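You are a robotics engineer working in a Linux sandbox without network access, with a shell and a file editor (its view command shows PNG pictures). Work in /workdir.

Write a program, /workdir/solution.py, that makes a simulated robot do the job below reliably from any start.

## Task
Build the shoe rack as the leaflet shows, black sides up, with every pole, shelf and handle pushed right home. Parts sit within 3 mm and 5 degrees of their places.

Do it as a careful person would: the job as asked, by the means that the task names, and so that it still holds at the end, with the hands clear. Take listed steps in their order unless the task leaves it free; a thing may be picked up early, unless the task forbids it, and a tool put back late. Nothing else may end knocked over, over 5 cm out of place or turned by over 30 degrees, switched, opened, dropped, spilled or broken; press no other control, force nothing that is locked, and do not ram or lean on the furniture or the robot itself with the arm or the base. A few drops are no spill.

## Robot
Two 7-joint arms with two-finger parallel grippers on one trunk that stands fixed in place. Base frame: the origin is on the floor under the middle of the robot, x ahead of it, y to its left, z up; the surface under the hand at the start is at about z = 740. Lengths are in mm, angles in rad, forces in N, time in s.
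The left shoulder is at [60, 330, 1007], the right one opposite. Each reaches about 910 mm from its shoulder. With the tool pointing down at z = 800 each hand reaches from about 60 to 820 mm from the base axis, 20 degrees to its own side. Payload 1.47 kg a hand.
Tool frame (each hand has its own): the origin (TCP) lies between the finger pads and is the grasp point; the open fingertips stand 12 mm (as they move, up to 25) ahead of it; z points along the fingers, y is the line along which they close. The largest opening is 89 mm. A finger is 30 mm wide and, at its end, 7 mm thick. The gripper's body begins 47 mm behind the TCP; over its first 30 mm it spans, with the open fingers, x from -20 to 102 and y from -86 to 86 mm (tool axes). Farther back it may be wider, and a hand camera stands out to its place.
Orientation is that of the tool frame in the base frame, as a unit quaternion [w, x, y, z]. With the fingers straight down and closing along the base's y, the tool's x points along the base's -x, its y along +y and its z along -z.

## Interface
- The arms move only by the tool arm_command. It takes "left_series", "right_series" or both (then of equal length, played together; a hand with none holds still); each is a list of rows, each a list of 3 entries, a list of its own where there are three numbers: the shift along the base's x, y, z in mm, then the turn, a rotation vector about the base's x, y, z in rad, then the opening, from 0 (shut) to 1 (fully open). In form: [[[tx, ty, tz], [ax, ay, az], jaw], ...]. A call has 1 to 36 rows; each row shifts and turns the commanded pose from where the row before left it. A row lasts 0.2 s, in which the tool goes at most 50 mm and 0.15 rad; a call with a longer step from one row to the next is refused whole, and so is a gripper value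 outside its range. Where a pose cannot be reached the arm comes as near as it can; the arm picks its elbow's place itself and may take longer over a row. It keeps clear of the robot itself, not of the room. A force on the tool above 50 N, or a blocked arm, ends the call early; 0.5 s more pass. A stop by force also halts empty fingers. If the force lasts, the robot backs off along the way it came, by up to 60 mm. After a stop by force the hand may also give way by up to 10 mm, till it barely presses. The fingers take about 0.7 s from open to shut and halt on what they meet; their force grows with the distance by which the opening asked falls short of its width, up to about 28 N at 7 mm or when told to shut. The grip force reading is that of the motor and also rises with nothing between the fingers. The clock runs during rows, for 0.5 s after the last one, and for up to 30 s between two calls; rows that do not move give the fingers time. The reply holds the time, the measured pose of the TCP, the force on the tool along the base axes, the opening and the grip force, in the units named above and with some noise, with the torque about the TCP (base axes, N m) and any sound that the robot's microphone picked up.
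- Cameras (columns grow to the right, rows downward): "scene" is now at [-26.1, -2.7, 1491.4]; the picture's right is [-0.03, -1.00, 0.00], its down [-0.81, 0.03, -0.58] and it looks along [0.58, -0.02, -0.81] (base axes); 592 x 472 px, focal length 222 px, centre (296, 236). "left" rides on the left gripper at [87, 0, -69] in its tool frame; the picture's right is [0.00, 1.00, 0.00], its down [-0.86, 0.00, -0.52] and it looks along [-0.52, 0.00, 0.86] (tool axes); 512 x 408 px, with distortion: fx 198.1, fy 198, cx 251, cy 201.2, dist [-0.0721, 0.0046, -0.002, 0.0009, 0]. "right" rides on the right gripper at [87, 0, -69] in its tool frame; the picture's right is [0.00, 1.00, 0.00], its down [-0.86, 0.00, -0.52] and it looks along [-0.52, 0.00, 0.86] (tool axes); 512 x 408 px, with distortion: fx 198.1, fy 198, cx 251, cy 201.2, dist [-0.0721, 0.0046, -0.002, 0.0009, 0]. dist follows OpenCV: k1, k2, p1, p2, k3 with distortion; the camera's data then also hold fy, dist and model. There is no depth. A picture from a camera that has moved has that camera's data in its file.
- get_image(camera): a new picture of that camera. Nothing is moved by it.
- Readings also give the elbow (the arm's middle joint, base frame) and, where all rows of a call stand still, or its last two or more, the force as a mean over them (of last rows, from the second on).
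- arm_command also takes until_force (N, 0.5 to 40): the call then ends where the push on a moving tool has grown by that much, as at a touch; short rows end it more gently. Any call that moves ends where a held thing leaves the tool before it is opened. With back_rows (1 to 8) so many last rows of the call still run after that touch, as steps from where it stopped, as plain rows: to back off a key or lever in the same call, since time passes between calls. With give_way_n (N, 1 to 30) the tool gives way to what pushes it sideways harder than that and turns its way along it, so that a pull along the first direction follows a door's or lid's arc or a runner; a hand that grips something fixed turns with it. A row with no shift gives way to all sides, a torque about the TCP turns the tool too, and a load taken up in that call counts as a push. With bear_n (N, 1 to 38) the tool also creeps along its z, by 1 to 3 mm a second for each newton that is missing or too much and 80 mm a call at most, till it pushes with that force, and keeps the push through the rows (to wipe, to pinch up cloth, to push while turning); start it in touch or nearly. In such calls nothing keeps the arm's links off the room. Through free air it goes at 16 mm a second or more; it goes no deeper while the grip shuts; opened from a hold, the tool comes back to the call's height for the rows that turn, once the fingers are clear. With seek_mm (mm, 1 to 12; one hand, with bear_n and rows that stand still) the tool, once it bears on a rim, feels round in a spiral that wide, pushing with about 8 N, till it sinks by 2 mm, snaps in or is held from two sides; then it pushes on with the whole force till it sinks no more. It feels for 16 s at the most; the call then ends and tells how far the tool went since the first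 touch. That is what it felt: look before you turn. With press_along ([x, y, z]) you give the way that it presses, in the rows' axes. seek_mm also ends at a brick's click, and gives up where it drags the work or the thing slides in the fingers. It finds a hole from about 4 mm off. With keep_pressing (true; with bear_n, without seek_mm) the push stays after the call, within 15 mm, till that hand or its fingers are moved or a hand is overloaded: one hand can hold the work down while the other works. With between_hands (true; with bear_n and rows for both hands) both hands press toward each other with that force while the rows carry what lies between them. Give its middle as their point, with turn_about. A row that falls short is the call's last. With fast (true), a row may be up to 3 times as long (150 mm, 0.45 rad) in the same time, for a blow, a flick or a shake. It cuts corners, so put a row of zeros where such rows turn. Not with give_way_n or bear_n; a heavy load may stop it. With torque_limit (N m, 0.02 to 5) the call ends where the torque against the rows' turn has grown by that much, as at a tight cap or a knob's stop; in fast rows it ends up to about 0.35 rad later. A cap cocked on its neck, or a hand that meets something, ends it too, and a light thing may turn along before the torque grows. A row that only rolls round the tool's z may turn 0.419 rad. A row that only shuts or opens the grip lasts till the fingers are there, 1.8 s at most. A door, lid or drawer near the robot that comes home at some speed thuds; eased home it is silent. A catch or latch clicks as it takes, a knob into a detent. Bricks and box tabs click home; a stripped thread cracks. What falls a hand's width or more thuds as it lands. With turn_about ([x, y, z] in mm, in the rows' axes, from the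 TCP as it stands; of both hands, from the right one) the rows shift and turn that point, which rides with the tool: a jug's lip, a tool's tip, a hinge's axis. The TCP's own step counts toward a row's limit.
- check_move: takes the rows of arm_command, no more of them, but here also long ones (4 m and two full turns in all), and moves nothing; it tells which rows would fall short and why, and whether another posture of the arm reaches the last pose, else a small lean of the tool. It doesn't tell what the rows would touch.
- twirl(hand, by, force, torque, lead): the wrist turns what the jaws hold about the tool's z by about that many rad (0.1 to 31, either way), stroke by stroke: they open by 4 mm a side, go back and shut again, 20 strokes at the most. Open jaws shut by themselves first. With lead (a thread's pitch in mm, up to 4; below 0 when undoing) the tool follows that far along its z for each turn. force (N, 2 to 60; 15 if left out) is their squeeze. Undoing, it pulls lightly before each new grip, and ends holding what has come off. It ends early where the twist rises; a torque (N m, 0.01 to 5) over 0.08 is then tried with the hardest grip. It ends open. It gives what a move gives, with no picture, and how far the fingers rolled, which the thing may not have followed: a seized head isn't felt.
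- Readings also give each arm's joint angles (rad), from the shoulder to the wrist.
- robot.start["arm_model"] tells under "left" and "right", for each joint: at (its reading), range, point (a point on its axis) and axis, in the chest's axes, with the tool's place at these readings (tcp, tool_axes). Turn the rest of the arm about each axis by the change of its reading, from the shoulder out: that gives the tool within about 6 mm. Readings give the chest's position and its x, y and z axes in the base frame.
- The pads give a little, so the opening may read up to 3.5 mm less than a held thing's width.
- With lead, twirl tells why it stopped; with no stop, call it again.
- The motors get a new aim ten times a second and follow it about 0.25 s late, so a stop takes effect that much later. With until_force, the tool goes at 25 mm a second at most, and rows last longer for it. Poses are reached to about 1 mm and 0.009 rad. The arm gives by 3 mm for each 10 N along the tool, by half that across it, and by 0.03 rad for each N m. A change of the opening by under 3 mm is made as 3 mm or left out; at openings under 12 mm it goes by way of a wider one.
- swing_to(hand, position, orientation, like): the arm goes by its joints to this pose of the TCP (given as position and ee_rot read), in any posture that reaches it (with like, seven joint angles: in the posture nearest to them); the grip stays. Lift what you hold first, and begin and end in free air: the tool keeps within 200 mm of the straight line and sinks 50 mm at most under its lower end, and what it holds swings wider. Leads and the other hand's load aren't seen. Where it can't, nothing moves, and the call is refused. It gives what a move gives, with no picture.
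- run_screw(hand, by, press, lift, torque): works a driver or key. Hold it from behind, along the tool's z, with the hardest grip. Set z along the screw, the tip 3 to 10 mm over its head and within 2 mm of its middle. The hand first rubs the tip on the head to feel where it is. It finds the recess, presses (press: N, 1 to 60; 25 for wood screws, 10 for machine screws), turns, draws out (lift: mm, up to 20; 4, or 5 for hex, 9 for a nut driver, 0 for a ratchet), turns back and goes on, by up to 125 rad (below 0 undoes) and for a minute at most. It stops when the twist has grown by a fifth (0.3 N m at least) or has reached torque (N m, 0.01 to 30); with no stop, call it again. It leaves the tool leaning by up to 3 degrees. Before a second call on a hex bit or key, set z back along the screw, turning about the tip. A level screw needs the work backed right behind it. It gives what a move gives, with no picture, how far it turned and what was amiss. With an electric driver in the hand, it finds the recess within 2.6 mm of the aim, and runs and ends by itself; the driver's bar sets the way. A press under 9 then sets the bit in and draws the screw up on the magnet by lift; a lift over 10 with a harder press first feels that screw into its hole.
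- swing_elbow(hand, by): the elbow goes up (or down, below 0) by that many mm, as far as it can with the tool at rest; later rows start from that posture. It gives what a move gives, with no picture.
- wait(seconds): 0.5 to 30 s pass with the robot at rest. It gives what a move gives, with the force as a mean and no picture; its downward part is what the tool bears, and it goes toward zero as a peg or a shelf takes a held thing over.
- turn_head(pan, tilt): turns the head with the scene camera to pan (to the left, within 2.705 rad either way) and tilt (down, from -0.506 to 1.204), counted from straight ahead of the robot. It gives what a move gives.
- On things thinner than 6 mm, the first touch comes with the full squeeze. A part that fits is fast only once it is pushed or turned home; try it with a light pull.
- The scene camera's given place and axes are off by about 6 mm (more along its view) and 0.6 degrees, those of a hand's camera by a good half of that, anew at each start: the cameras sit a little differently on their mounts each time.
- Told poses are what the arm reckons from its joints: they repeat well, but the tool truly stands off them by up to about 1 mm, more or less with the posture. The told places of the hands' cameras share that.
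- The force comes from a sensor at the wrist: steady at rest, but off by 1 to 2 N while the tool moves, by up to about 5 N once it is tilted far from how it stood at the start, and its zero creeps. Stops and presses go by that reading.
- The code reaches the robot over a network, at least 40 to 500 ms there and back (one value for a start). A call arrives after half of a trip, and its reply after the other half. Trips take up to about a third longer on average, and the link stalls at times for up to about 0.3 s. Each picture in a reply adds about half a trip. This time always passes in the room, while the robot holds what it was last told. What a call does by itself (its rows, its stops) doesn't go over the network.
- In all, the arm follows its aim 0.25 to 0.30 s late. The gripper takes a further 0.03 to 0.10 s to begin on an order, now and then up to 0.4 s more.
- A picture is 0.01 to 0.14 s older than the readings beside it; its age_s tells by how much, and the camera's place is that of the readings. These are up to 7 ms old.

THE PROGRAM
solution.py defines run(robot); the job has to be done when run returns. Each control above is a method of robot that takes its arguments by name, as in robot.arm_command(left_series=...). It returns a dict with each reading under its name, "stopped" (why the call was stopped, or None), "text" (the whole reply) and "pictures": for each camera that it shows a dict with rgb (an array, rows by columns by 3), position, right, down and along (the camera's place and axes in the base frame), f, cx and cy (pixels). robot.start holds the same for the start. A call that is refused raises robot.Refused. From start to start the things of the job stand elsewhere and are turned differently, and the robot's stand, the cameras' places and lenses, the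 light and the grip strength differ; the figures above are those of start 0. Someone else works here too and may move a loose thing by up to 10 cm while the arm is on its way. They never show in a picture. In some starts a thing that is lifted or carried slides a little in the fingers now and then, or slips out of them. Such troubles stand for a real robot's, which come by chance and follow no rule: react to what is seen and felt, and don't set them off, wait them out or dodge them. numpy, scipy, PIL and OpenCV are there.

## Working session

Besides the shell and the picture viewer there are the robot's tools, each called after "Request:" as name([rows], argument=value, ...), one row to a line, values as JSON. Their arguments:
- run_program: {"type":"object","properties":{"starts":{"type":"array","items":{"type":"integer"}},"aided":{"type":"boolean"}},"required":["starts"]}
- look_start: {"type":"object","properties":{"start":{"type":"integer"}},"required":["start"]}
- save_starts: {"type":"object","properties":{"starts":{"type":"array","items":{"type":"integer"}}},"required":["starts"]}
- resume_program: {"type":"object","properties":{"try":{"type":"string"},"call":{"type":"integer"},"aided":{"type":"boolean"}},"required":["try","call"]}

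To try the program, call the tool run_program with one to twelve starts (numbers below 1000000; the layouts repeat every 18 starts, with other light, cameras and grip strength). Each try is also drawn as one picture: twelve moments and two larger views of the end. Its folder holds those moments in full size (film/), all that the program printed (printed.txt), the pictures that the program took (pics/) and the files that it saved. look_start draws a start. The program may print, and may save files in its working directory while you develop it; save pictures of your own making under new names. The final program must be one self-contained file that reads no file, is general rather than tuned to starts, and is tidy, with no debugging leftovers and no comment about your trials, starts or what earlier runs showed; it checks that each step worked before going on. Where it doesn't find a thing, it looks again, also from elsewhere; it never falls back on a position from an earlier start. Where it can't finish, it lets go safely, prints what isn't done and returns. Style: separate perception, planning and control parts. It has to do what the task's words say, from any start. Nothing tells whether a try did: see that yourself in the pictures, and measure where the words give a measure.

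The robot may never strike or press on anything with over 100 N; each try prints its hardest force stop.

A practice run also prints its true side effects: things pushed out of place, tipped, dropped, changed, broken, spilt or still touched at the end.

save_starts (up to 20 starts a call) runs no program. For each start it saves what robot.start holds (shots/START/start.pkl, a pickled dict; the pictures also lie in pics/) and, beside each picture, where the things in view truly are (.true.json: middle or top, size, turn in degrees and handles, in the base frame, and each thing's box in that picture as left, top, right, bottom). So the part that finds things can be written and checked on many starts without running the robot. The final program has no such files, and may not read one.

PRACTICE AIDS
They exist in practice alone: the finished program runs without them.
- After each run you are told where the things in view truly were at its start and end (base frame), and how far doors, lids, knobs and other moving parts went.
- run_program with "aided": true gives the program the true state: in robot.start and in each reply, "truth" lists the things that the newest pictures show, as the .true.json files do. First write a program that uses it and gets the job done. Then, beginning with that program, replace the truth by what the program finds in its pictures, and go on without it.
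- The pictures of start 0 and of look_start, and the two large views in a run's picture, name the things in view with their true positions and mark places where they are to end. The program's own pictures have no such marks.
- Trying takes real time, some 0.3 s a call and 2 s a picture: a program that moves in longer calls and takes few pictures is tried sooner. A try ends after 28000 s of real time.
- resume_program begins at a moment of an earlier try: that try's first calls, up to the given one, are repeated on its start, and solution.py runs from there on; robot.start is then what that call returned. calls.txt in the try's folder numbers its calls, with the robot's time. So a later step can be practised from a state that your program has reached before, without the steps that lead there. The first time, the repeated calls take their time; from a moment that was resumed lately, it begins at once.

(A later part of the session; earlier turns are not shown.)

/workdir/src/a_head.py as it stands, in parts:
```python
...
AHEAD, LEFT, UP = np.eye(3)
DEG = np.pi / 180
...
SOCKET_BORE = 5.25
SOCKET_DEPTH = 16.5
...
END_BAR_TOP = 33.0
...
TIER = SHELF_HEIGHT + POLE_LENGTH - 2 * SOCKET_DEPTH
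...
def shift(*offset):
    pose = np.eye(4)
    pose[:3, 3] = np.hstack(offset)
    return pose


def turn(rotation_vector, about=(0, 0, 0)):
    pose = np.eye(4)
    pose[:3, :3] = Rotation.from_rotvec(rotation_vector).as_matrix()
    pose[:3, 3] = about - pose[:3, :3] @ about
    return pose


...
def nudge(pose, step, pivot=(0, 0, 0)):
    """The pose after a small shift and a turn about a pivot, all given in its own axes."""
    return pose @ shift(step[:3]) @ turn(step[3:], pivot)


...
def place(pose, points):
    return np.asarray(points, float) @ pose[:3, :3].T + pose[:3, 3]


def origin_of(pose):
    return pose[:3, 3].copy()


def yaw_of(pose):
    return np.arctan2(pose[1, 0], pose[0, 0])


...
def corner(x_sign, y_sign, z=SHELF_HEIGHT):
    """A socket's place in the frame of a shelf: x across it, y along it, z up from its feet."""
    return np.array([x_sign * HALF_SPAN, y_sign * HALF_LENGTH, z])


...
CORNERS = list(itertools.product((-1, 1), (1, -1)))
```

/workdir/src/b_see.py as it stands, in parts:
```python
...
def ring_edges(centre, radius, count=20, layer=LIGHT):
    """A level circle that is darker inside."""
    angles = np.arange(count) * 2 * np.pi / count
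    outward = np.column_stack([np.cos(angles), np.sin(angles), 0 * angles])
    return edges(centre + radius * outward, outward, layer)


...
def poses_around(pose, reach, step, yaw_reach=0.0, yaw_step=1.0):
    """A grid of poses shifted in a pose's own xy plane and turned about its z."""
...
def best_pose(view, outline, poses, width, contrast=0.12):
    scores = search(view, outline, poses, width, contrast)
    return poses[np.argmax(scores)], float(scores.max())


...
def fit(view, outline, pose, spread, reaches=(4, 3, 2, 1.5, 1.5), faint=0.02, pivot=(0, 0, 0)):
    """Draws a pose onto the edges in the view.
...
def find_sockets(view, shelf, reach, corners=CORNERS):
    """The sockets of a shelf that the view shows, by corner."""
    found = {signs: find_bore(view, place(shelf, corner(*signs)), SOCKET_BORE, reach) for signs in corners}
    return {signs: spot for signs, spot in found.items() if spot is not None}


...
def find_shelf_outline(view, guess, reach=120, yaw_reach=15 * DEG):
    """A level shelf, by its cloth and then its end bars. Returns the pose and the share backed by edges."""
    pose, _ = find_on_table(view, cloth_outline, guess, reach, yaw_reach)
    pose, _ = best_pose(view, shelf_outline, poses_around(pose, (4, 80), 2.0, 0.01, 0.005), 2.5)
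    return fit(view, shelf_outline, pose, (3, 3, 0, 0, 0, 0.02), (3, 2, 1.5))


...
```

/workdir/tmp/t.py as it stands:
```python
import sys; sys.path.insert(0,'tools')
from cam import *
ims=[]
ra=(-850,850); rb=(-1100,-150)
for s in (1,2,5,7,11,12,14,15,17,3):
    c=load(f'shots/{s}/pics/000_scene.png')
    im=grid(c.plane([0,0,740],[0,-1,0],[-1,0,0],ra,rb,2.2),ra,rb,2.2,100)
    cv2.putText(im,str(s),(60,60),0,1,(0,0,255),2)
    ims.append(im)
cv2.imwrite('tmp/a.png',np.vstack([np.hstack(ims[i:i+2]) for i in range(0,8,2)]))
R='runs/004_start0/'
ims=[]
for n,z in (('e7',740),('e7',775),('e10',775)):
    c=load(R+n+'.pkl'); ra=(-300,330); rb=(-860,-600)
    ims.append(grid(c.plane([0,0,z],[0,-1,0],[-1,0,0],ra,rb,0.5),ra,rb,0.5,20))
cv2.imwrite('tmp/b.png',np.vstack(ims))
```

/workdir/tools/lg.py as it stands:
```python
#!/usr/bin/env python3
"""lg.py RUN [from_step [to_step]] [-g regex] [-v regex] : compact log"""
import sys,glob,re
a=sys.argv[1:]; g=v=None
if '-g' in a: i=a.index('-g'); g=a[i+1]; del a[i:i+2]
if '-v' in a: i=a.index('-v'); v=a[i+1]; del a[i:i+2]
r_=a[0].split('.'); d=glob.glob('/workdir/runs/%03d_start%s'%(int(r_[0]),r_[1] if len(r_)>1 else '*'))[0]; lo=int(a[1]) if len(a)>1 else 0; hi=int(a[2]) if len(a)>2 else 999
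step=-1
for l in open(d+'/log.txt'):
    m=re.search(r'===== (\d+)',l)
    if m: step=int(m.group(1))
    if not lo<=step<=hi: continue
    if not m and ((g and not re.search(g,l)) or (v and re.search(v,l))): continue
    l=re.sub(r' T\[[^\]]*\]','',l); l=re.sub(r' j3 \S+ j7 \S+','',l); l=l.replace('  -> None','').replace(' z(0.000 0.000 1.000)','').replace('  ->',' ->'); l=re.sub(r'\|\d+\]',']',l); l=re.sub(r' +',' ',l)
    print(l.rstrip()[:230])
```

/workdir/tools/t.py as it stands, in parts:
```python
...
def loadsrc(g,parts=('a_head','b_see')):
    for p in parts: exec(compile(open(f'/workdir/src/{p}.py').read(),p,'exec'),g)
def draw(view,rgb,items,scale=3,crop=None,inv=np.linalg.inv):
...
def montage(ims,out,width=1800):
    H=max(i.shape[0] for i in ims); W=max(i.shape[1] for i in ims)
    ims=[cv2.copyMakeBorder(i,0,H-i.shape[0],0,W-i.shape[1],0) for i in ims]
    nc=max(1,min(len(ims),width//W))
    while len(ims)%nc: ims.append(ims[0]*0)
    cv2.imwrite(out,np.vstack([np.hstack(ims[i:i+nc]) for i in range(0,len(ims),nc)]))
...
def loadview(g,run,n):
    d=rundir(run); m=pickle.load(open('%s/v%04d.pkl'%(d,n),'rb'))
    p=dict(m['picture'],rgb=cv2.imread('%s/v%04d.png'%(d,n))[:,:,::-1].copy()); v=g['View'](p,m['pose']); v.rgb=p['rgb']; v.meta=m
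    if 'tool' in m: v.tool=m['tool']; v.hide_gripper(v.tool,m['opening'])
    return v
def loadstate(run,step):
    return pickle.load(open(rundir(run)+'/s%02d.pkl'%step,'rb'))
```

View /workdir/tmp/a.png

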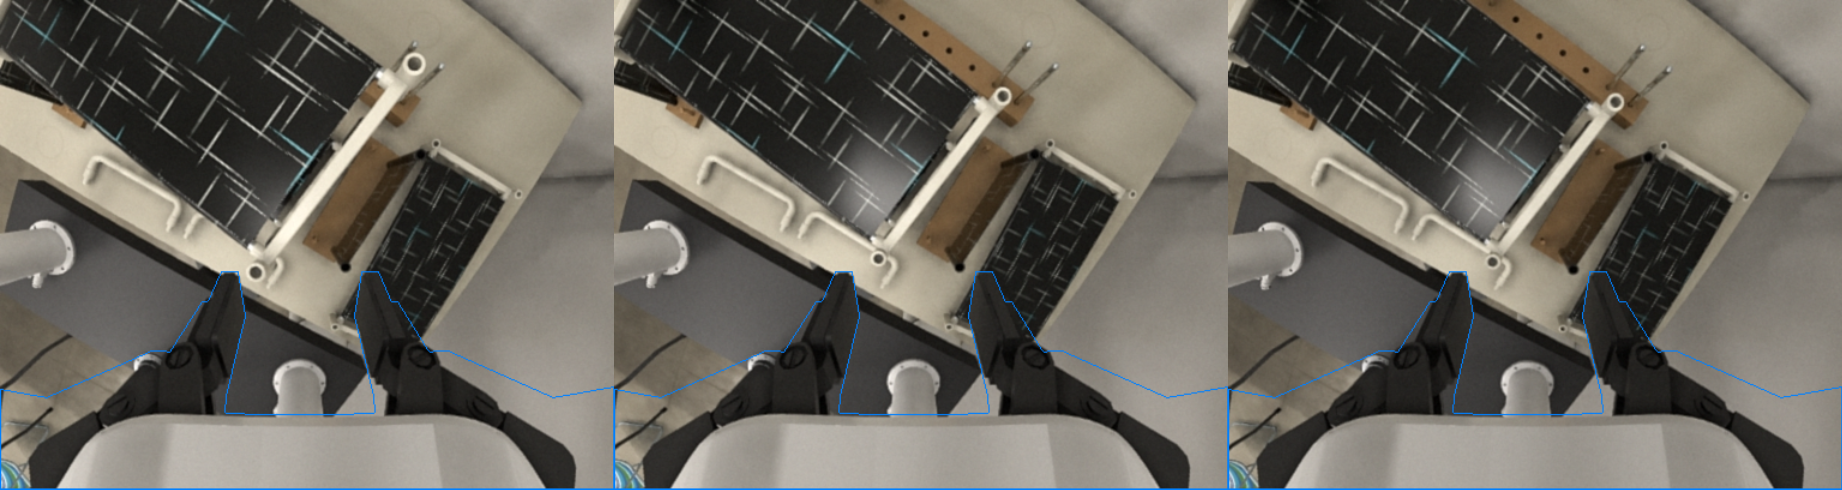

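```bash
cd /workdir; cat > tmp/x.py <<'E'
import sys; sys.path.insert(0,'tools')
from t import *
G=globals(); loadsrc(G)
np.set_printoptions(precision=1,suppress=True)
ims=[]
for run,n,side,st in (('42.14',256,1,1),('42.14',261,1,1),('42.15',503,-1,2)):
    V=loadview(G,run,n)
    tr=[t for t in V.meta['truth'] if t['name'].endswith('shelf')]
    for t in tr: print(t['name'],t['centre'],t['yaw'],t['tilt'])
    S=loadstate(run,9 if st==1 else 16); rack=S['layout']['rack']
    if st==1: guess=shift((SOCKET_DEPTH+12)*UP)@rack@shift(0,0,TIER)@shift(1,2,0)
    else: guess=rack@shift(0,0,2*TIER)@shift((SOCKET_DEPTH+25)*UP)@turn(-side*6*DEG*AHEAD,corner(0,side))
    held_side=side
    far = [signs for signs in CORNERS if signs[1] != held_side]
    outline, pivot = functools.partial(shelf_outline, open_sockets=far), corner(0, held_side, END_BAR_TOP)
    steps = itertools.product(np.arange(-3, 3.1, 1.5), held_side * np.arange(-0.2, 0.2, 0.005), np.arange(-0.04, 0.041, 0.004))
    pose, sc = best_pose(V, outline, np.array([nudge(guess, (0, y, 0, pitch, 0, yaw), pivot) for y, pitch, yaw in steps]), 2.0)
    p2, sup = fit(V, outline, pose, (1, 2, 1, 0.02, 0.01, 0.02), (3, 2, 1.5), pivot=pivot)
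    print(sc,sup,[place(p2,corner(*s)) for s in far],find_sockets(V,p2,3,far),find_sockets(V,p2,6,far))
    for s in far:
        g=place(p2,corner(*s)); mouth=lambda eye: ring_edges(np.zeros(3),SOCKET_BORE)
        po,score=best_pose(V,mouth,poses_around(shift(g),3,1.0),1.6,0.15); 
        po,_=best_pose(V,mouth,poses_around(po,2,0.5),0.8,0.3); po,su=fit(V,mouth,po,(2,2,0,0,0,0),(2,1.5,1.5),faint=0.02); print('  ',s,score,su,origin_of(po)-g)
    ims.append(draw(V,V.rgb,[(outline,p2)],3,(150,10,400,270)))
montage(ims,'tmp/a.png',2300)
E
python3 tmp/x.py
```

```text
cloth shelf [489.0, 79.0, 763.0] -97.0 0
cloth shelf [492.0, 78.0, 965.0] -97.0 0
cloth shelf [456.0, -394.0, 763.0] 4.0 0
0.5163071751594543 0.5195969343185425 [array([ 364.9, -109.2,  988.6]), array([ 566.3, -135. ,  990.3])] {(-1, -1): array([ 364.9, -109.4,  988.6]), (1, -1): array([ 566.2, -135.1,  990.3])} {(-1, -1): array([ 364.9, -109.4,  988.6]), (1, -1): array([ 566.2, -135.1,  990.3])}
   (-1, -1) 0.9999370574951172 0.9973059892654419 [-0.  -0.1  0. ]
   (1, -1) 0.9998992085456848 0.996842086315155 [-0.  -0.1  0. ]
cloth shelf [489.0, 79.0, 763.0] -97.0 0
cloth shelf [492.0, 78.0, 964.0] -97.0 0
cloth shelf [456.0, -394.0, 763.0] 4.0 0
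0.5412567257881165 0.5778128504753113 [array([ 364.6, -109.6,  986.3]), array([ 565.9, -135.5,  987.8])] {(-1, -1): array([ 364.7, -109.7,  986.3]), (1, -1): array([ 565.9, -135.7,  987.8])} {(-1, -1): array([ 364.7, -109.7,  986.3]), (1, -1): array([ 565.9, -135.7,  987.8])}
   (-1, -1) 0.9998863339424133 0.996759295463562 [ 0.1 -0.1  0. ]
   (1, -1) 0.9999200105667114 0.9969544410705566 [-0.  -0.2  0. ]
cloth shelf [468.0, 98.0, 763.0] -90.0 0
cloth shelf [469.0, 98.0, 935.0] -91.0 0
cloth shelf [470.0, 101.0, 1173.0] 89.0 8
0.5459814667701721 0.508629560470581 [array([ 372.4,  299.5, 1224.4]), array([ 575.3,  295.8, 1226.6])] {(-1, 1): array([ 372.3,  299.6, 1224.4])} {(-1, 1): array([ 372.3,  299.6, 1224.4])}
   (-1, 1) 0.9925346374511719 0.9869323968887329 [-0.1  0.2  0. ]
   (1, 1) 0.17141984403133392 0.0 [-2.  0.  0.]
```

View /workdir/tmp/a.png

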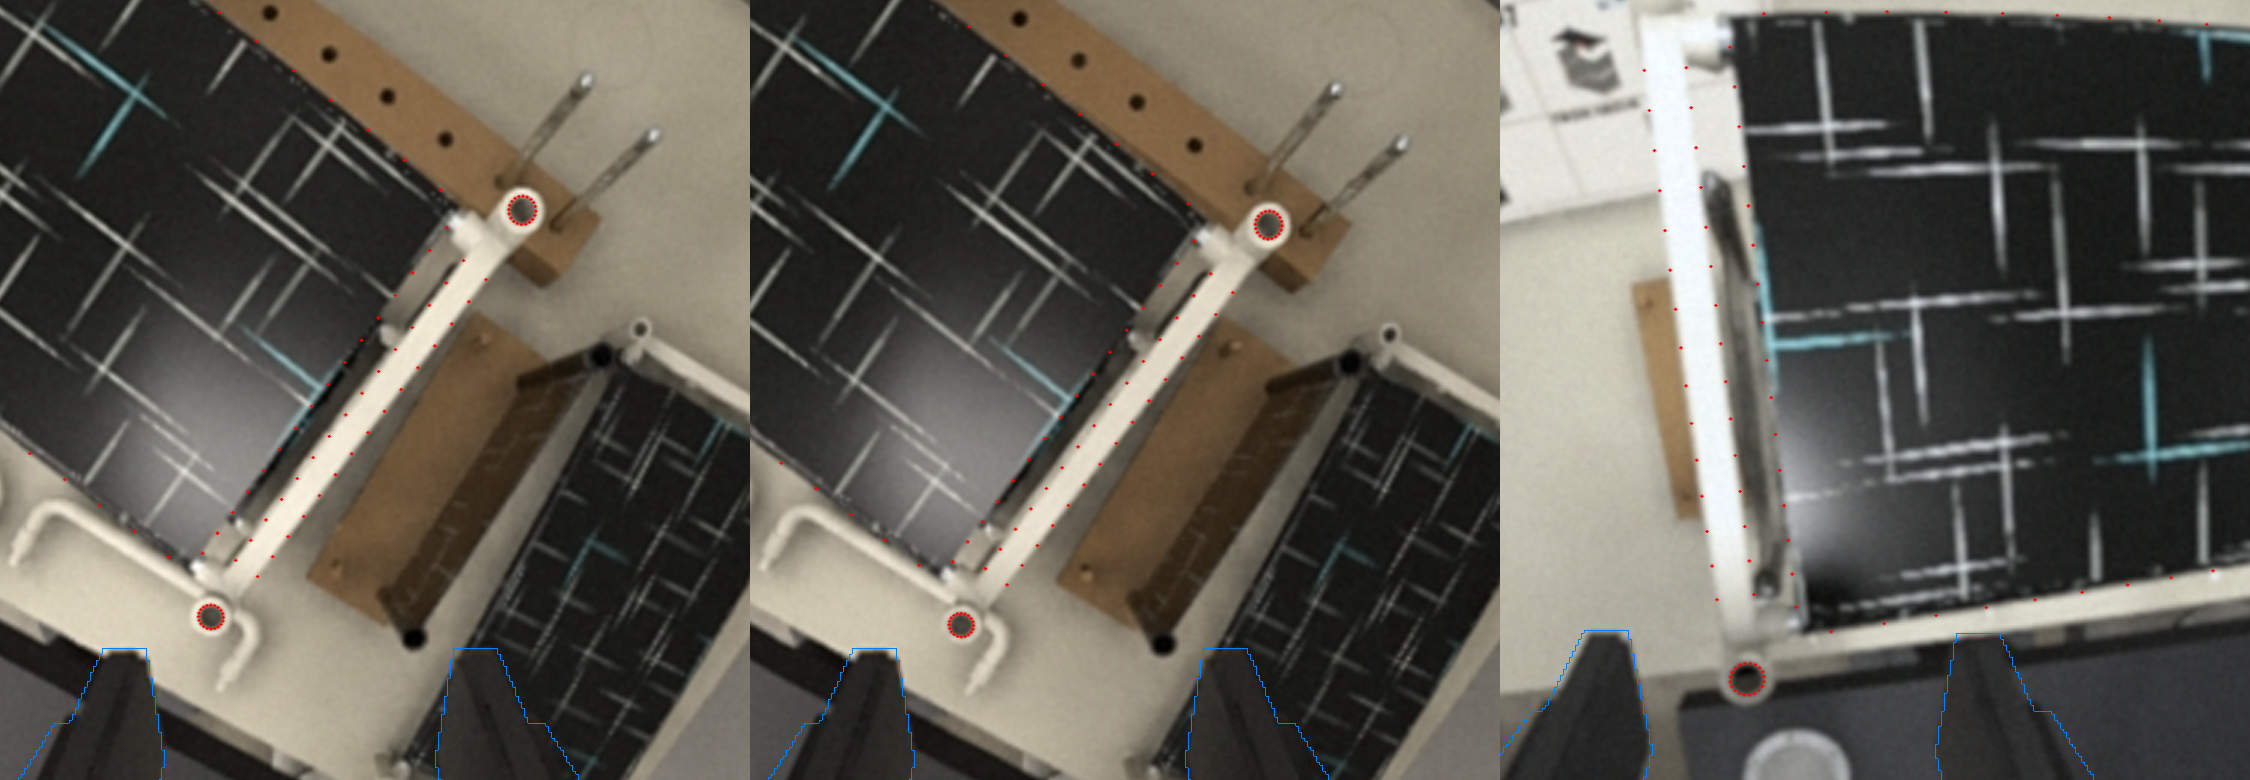

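```bash
cd /workdir; python3 tools/lg.py 42.13 10 14 -g 'EXC|HELD|press|touch|find_panel|track_rack|best_hold|>>' | cut -c1-200 | head -90
```

```text
[304] ===== 10 front left pole on shelf 2
[313] HELD pole truth-belief [ 1.6 -0.4 -0.5] tilt 1 yaw -82.0
[315] HELD pole truth-belief [ 1.9 -0. -0.7] tilt 1 yaw -83.0
[321] touch -> True left at <422.0 176.4 1099.9 y-23.09 z(0.079 -0.032 -0.996)> F[-0.8 0.1 0.2] o9.9 sw2
[322] touch -> False left at <424.2 175.6 1098.5 y-23.12 z(0.098 -0.040 -0.994)> F[-1. 0.3 17.4] o9.9 sw2
[327] touch -> True left at <419.2 177.1 1129.2 y-22.97 z(0.080 -0.039 -0.996)> F[-0.5 -0.2 0.1] o0.0 sw2
[334] press -> (1097.001, 32.200) left at <417.9 178.2 1121.8 y-22.99 z(0.089 -0.034 -0.995)> F[-0.7 0.5 3.1] o0.0 sw1
[335] press_home -> -1.480
[335] ===== 11 rear left pole on shelf 2
[345] HELD pole truth-belief [-0.6 0.6 0. ] tilt 1 yaw -82.0
[348] HELD pole truth-belief [ 0.3 -1. -0.7] tilt 1 yaw -80.0
[351] touch -> True left at <623.9 164.3 1100.4 y-16.47 z(0.084 -0.020 -0.996)> F[-0.3 0.5 -0.2] o9.9 sw-2
[352] touch -> False left at <623.8 163.9 1099.1 y-16.59 z(0.097 -0.026 -0.995)> F[-1.1 1.1 15. ] o9.9 sw-2
[358] touch -> True left at <618.3 167.2 1130.2 y-16.02 z(0.164 -0.049 -0.985)> F[-0.8 0.2 1. ] o0.0 sw-1
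[367] press -> (1096.852, 32.800) left at <618.3 167.5 1121.4 y-16.41 z(0.167 -0.044 -0.985)> F[-0.3 0.5 2.3] o0.0 sw-1
[368] press_home -> -1.572
[368] ===== 12 front right pole on shelf 2
[382] HELD pole truth-belief [ 0.8 1. -0.2] tilt 1 yaw -82.0
[385] HELD pole truth-belief [ 1.2 0.4 -1.3] tilt 1 yaw -128.0
[388] touch -> True right at <398.5 -226.7 1084.1 y16.74 z(0.254 0.071 -0.965)> F[0.8 0.2 0.4] o9.9 sw-10
[389] touch -> False right at <399.3 -226.5 1081.8 y16.81 z(0.270 0.072 -0.960)> F[ 0.4 0.1 16.2] o9.9 sw-10
[394] touch -> True right at <395.6 -227.7 1130.2 y16.82 z(0.082 0.020 -0.996)> F[0.7 0.5 0.8] o0.0 sw-8
[401] press -> (1097.195, 32.200) right at <395.4 -228.1 1121.7 y16.69 z(0.082 0.022 -0.996)> F[ 0.1 -0.1 1.3] o0.0 sw-8
[402] press_home -> -1.286
[402] ===== 13 rear right pole on shelf 2
[411] HELD pole truth-belief [ 2.5 0.5 -0.3] tilt 2 yaw -82.0
[413] HELD pole truth-belief [ 2.5 0.3 -0.3] tilt 2 yaw -82.0
[418] touch -> True right at <601.5 -238.7 1084.0 y9.61 z(0.259 0.044 -0.965)> F[0.4 0.1 0.9] o9.9 sw0
[419] touch -> False right at <601.4 -238.1 1082.0 y9.62 z(0.276 0.047 -0.960)> F[ 0.2 -0.1 14.5] o9.9 sw0
[424] touch -> True right at <598.1 -238.8 1130.5 y9.53 z(0.087 0.015 -0.996)> F[0.7 0.2 0.8] o0.0 sw2
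[433] press -> (1096.790, 32.600) right at <598.3 -238.7 1121.5 y9.50 z(0.080 0.025 -0.996)> F[ 0.2 -0.1 2.8] o0.0 sw2
[434] press_home -> -1.691
[434] ===== 14 right panel on shelf 2
[434] best_hold -> <0.0 0.0 3.0 y0.00 z(0.087 0.000 -0.996)>
[437] find_panel -> <614.8 -345.4 872.0 y4.51>
[445] HELD panel truth-belief [ 0.4 -0.3 0.3] tilt 0 yaw -93.0
[445] track_rack -> 5.933
[448] touch -> True right at <500.6 -227.7 1221.0 y-2.31 z(0.092 0.002 -0.996)> F[0.5 0.7 0. ] o1.6 sw-1
[449] EXC Mishap('the panel did not slide down the poles')
[449] ===== 14 right panel on shelf 2
[451] HELD panel truth-belief [1. 0.3 0.2] tilt 0 yaw -92.0
[451] track_rack -> 0.765
[454] touch -> True right at <499.6 -229.0 1217.1 y-2.32 z(0.094 0.004 -0.996)> F[ 0.1 -0.1 -0.3] o1.6 sw-1
[455] EXC Mishap('the panel did not slide down the poles')
[455] ===== 14 right panel on shelf 2
[457] HELD panel truth-belief [3.5 0.5 0.9] tilt 4 yaw -92.0
[457] track_rack -> 0.567
[459] touch -> True right at <500.5 -227.5 1221.4 y-2.18 z(0.084 -0.002 -0.996)> F[0.6 0.2 0.9] o1.6 sw-0
[460] EXC Mishap('the panel did not slide down the poles')
[460] ===== 14 right panel on shelf 2
[462] HELD panel truth-belief [0.3 0.4 0.6] tilt 0 yaw -92.0
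[462] track_rack -> 0.756
[464] touch -> True right at <500.3 -228.1 1219.5 y-2.31 z(0.086 0.004 -0.996)> F[0.5 0.2 0.1] o1.6 sw-1
[465] EXC Mishap('the panel did not slide down the poles')
[465] ===== 14 right panel on shelf 2
[467] HELD panel truth-belief [ 1.2 -0.6 1.3] tilt 1 yaw -92.0
[467] track_rack -> 1.614
[472] touch -> True right at <500.2 -225.7 1220.6 y-2.31 z(0.092 0.002 -0.996)> F[0.4 0.6 0.3] o1.6 sw-1
[473] EXC Mishap('the panel did not slide down the poles')
[476] touch -> True right at <614.7 -345.6 884.1 y4.57 z(0.085 0.013 -0.996)> F[0.4 0.3 1.2] o1.6 sw0
```

```bash
cd /workdir; cat > tmp/x.py <<'E'
import sys; sys.path.insert(0,'tools')
from t import *
G=globals(); loadsrc(G)
np.set_printoptions(precision=1,suppress=True)
ims=[]
for n in (413,445,451,457):
    V=loadview(G,'42.13',n)
    for t in V.meta['truth']:
        if t['centre'][2]>800: print(n,t['name'],t['centre'],t['yaw'],t['tilt'])
    ims.append(draw(V,V.rgb,[],2))
montage(ims[1:3],'tmp/a.png',2100)
E
python3 tmp/x.py; python3 tools/lg.py 42.13 13 14 -g 'find_s|align' | cut -c1-200 | head -24
```

```text
413 cloth shelf [512.0, -31.0, 935.0] -93.0 0
413 steel pole [623.0, 166.0, 1021.0] -81.0 0
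413 steel pole [421.0, 177.0, 1021.0] -84.0 0
413 steel pole [624.0, 166.0, 849.0] -43.0 0
413 steel pole [421.0, 177.0, 849.0] -47.0 0
413 sleeved panel [524.0, 172.0, 846.0] -93.0 0
413 sleeved panel [500.0, -233.0, 846.0] -93.0 0
413 steel pole [399.0, -227.0, 848.0] -136.0 0
413 steel pole [602.0, -238.0, 849.0] -139.0 0
413 steel pole [399.0, -227.0, 1019.0] -128.0 0
413 steel pole [559.0, -245.0, 1060.0] -82.0 2
413 sleeved panel [494.0, 294.0, 812.0] -99.0 0
413 sleeved panel [615.0, -345.0, 812.0] -86.0 0
445 cloth shelf [512.0, -31.0, 935.0] -93.0 0
445 steel pole [625.0, 166.0, 1022.0] -81.0 0
445 steel pole [422.0, 177.0, 1023.0] -84.0 0
445 steel pole [624.0, 166.0, 849.0] -43.0 0
445 steel pole [422.0, 177.0, 849.0] -47.0 0
445 sleeved panel [524.0, 172.0, 846.0] -93.0 0
445 sleeved panel [500.0, -233.0, 846.0] -93.0 0
445 steel pole [399.0, -227.0, 849.0] -136.0 0
445 steel pole [602.0, -238.0, 848.0] -140.0 0
445 steel pole [400.0, -228.0, 1020.0] -128.0 0
445 steel pole [603.0, -239.0, 1019.0] -82.0 0
445 sleeved panel [494.0, 294.0, 812.0] -99.0 0
445 sleeved panel [497.0, -279.0, 1176.0] -93.0 0
451 cloth shelf [512.0, -31.0, 935.0] -93.0 0
451 steel pole [625.0, 165.0, 1022.0] -81.0 0
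451 steel pole [422.0, 177.0, 1023.0] -84.0 0
451 steel pole [624.0, 166.0, 849.0] -43.0 0
451 steel pole [422.0, 177.0, 849.0] -47.0 0
451 sleeved panel [524.0, 172.0, 846.0] -93.0 0
451 sleeved panel [500.0, -233.0, 846.0] -93.0 0
451 steel pole [399.0, -227.0, 849.0] -136.0 0
451 steel pole [602.0, -239.0, 848.0] -140.0 0
451 steel pole [400.0, -228.0, 1020.0] -128.0 0
451 steel pole [602.0, -239.0, 1019.0] -82.0 0
451 sleeved panel [494.0, 294.0, 812.0] -99.0 0
451 sleeved panel [499.0, -273.0, 1177.0] -92.0 0
457 cloth shelf [512.0, -31.0, 935.0] -93.0 0
457 steel pole [625.0, 165.0, 1022.0] -81.0 0
457 steel pole [422.0, 177.0, 1023.0] -84.0 0
457 steel pole [624.0, 166.0, 849.0] -43.0 0
457 steel pole [422.0, 177.0, 849.0] -47.0 0
457 sleeved panel [524.0, 172.0, 846.0] -93.0 0
457 sleeved panel [500.0, -233.0, 846.0] -93.0 0
457 steel pole [399.0, -227.0, 849.0] -136.0 0
457 steel pole [602.0, -239.0, 848.0] -140.0 0
457 steel pole [400.0, -228.0, 1020.0] -128.0 0
457 steel pole [602.0, -239.0, 1020.0] -82.0 0
457 sleeved panel [494.0, 294.0, 812.0] -99.0 0
457 sleeved panel [502.0, -273.0, 1178.0] -92.0 4
[402] ===== 13 rear right pole on shelf 2
[408] align right at <724.9 -219.5 878.9 y9.35 z(0.257 0.045 -0.965)> F[0.7 0.1 0.3] o23.9 sw4
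[413] find_sockets -> {(1, -1):[ 601.2 -238.6 957. ]}
[417] align right at <600.6 -237.9 1106.3 y9.61 z(0.261 0.044 -0.964)> F[ 0.7 -0.1 0.2] o9.9 sw0
[423] align right at <598.3 -238.6 1144.1 y9.53 z(0.087 0.015 -0.996)> F[0.7 0.3 0.1] o0.0 sw2
[434] ===== 14 right panel on shelf 2
[441] align right at <614.5 -345.6 875.4 y4.58 z(0.086 0.011 -0.996)> F[0.5 0.6 0.2] o23.9 sw1
[445] find_shelf_outline -> (<509.0 -24.8 911.0 y-2.38>, 0.680)
[447] align right at <500.5 -228.0 1239.6 y-2.31 z(0.086 0.002 -0.996)> F[0.4 0.2 0. ] o1.6 sw0
[449] ===== 14 right panel on shelf 2
[451] find_shelf_outline -> (<508.8 -25.6 911.0 y-2.39>, 0.662)
[453] align right at <499.5 -229.2 1240.7 y-2.32 z(0.088 0.008 -0.996)> F[0.5 0.3 0.1] o1.6 sw0
[455] ===== 14 right panel on shelf 2
[457] find_shelf_outline -> (<509.2 -25.1 911.0 y-2.34>, 0.666)
[458] align right at <500.7 -228.2 1240.1 y-2.18 z(0.086 -0.002 -0.996)> F[0.4 0.3 0. ] o1.6 sw0
[460] ===== 14 right panel on shelf 2
[462] find_shelf_outline -> (<508.6 -24.6 911.0 y-2.38>, 0.646)
[463] align right at <500.0 -227.5 1239.8 y-2.20 z(0.084 0.004 -0.996)> F[0.6 0.6 0.1] o1.6 sw0
[465] ===== 14 right panel on shelf 2
[467] find_shelf_outline -> (<509.6 -23.3 911.0 y-2.35>, 0.639)
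[471] align right at <500.6 -226.2 1239.9 y-2.31 z(0.090 0.002 -0.996)> F[0.3 0.4 0.2] o1.6 sw0
```

View /workdir/tmp/a.png

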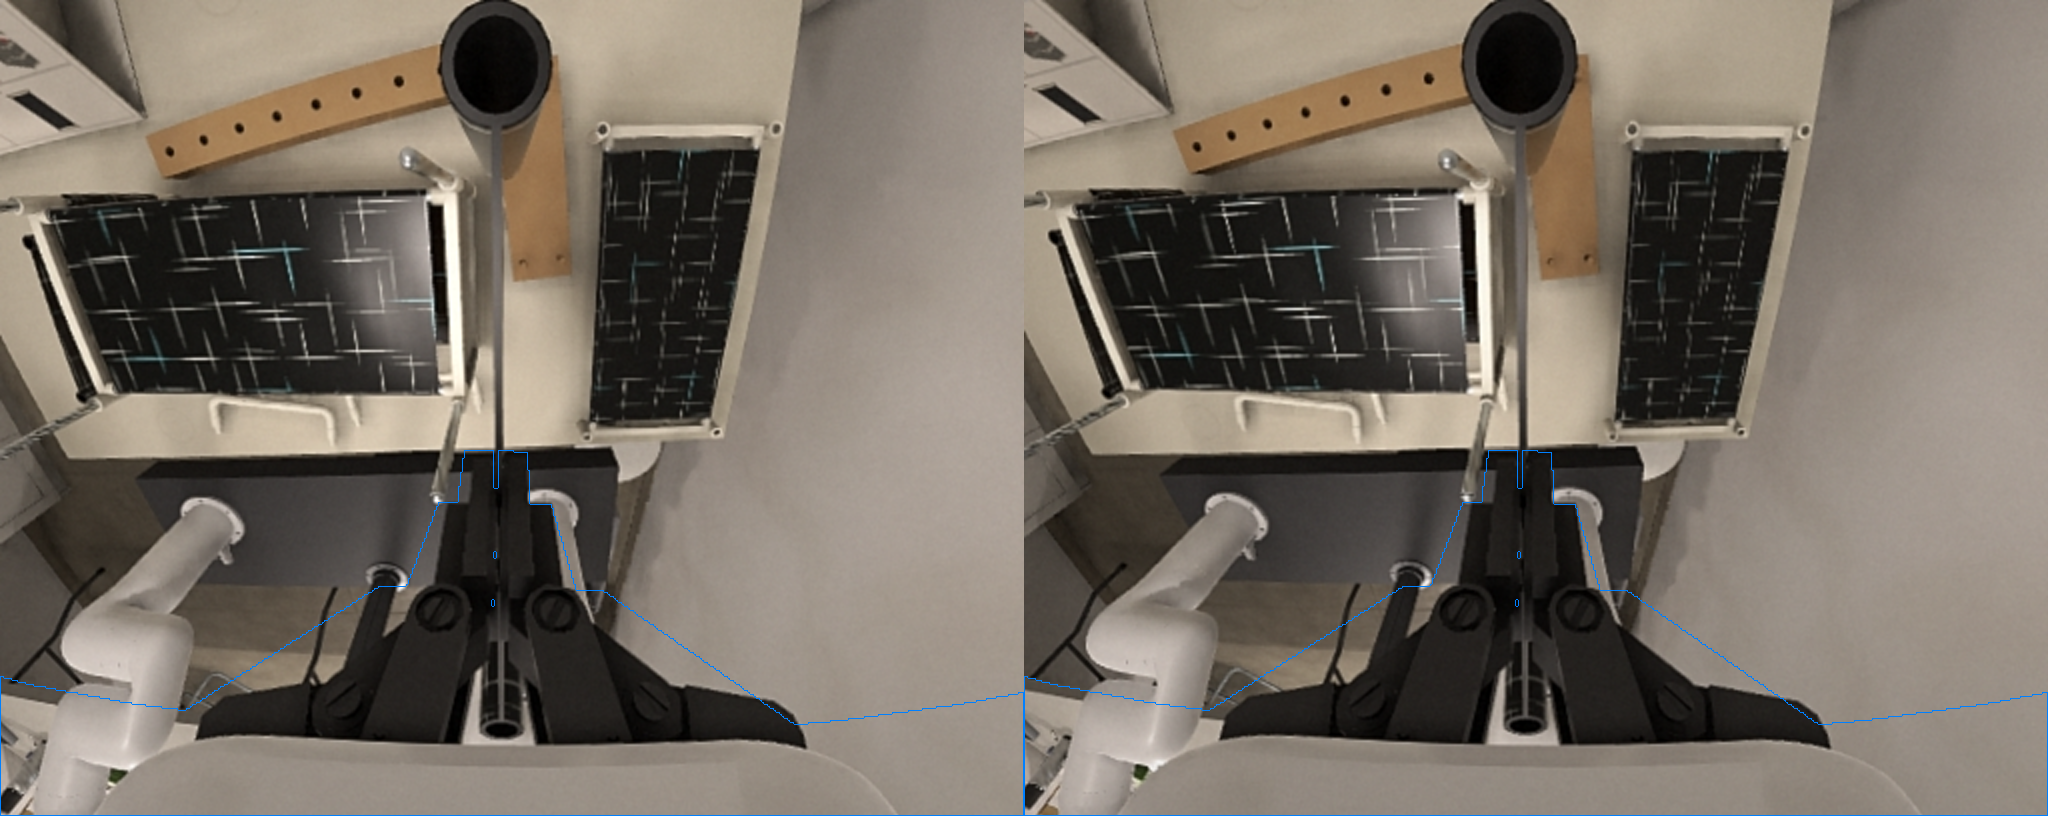

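```bash
cd /workdir; cat > tmp/x.py <<'E'
import sys; sys.path.insert(0,'tools')
from t import *
G=globals(); loadsrc(G)
np.set_printoptions(precision=1,suppress=True)
ims=[]
V=loadview(G,'42.13',445)
S=loadstate('42.13',14); rack=S['layout']['rack']@shift(0,0,TIER); print(origin_of(rack),yaw_of(rack)/DEG)
p,s=find_shelf_outline(V,rack); print(origin_of(p),yaw_of(p)/DEG,s)
p2,s=fit(V, shelf_outline, rack, (3, 3, 0, 0, 0, 0.02), (3, 2, 1.5)); print(origin_of(p2),yaw_of(p2)/DEG,s)
ims=[draw(V,V.rgb,[(shelf_outline,p),(shelf_outline,rack)],7,(0,60,270,260))]
montage(ims,'tmp/a.png',2100)
E
python3 tmp/x.py
```

```text
[510.4 -30.6 911. ] -2.9812750923799656
[509.  -24.8 911. ] -2.37999376519514 0.6798257827758789
[508.9 -29.1 911. ] -2.4108913880011027 0.5606690645217896
```

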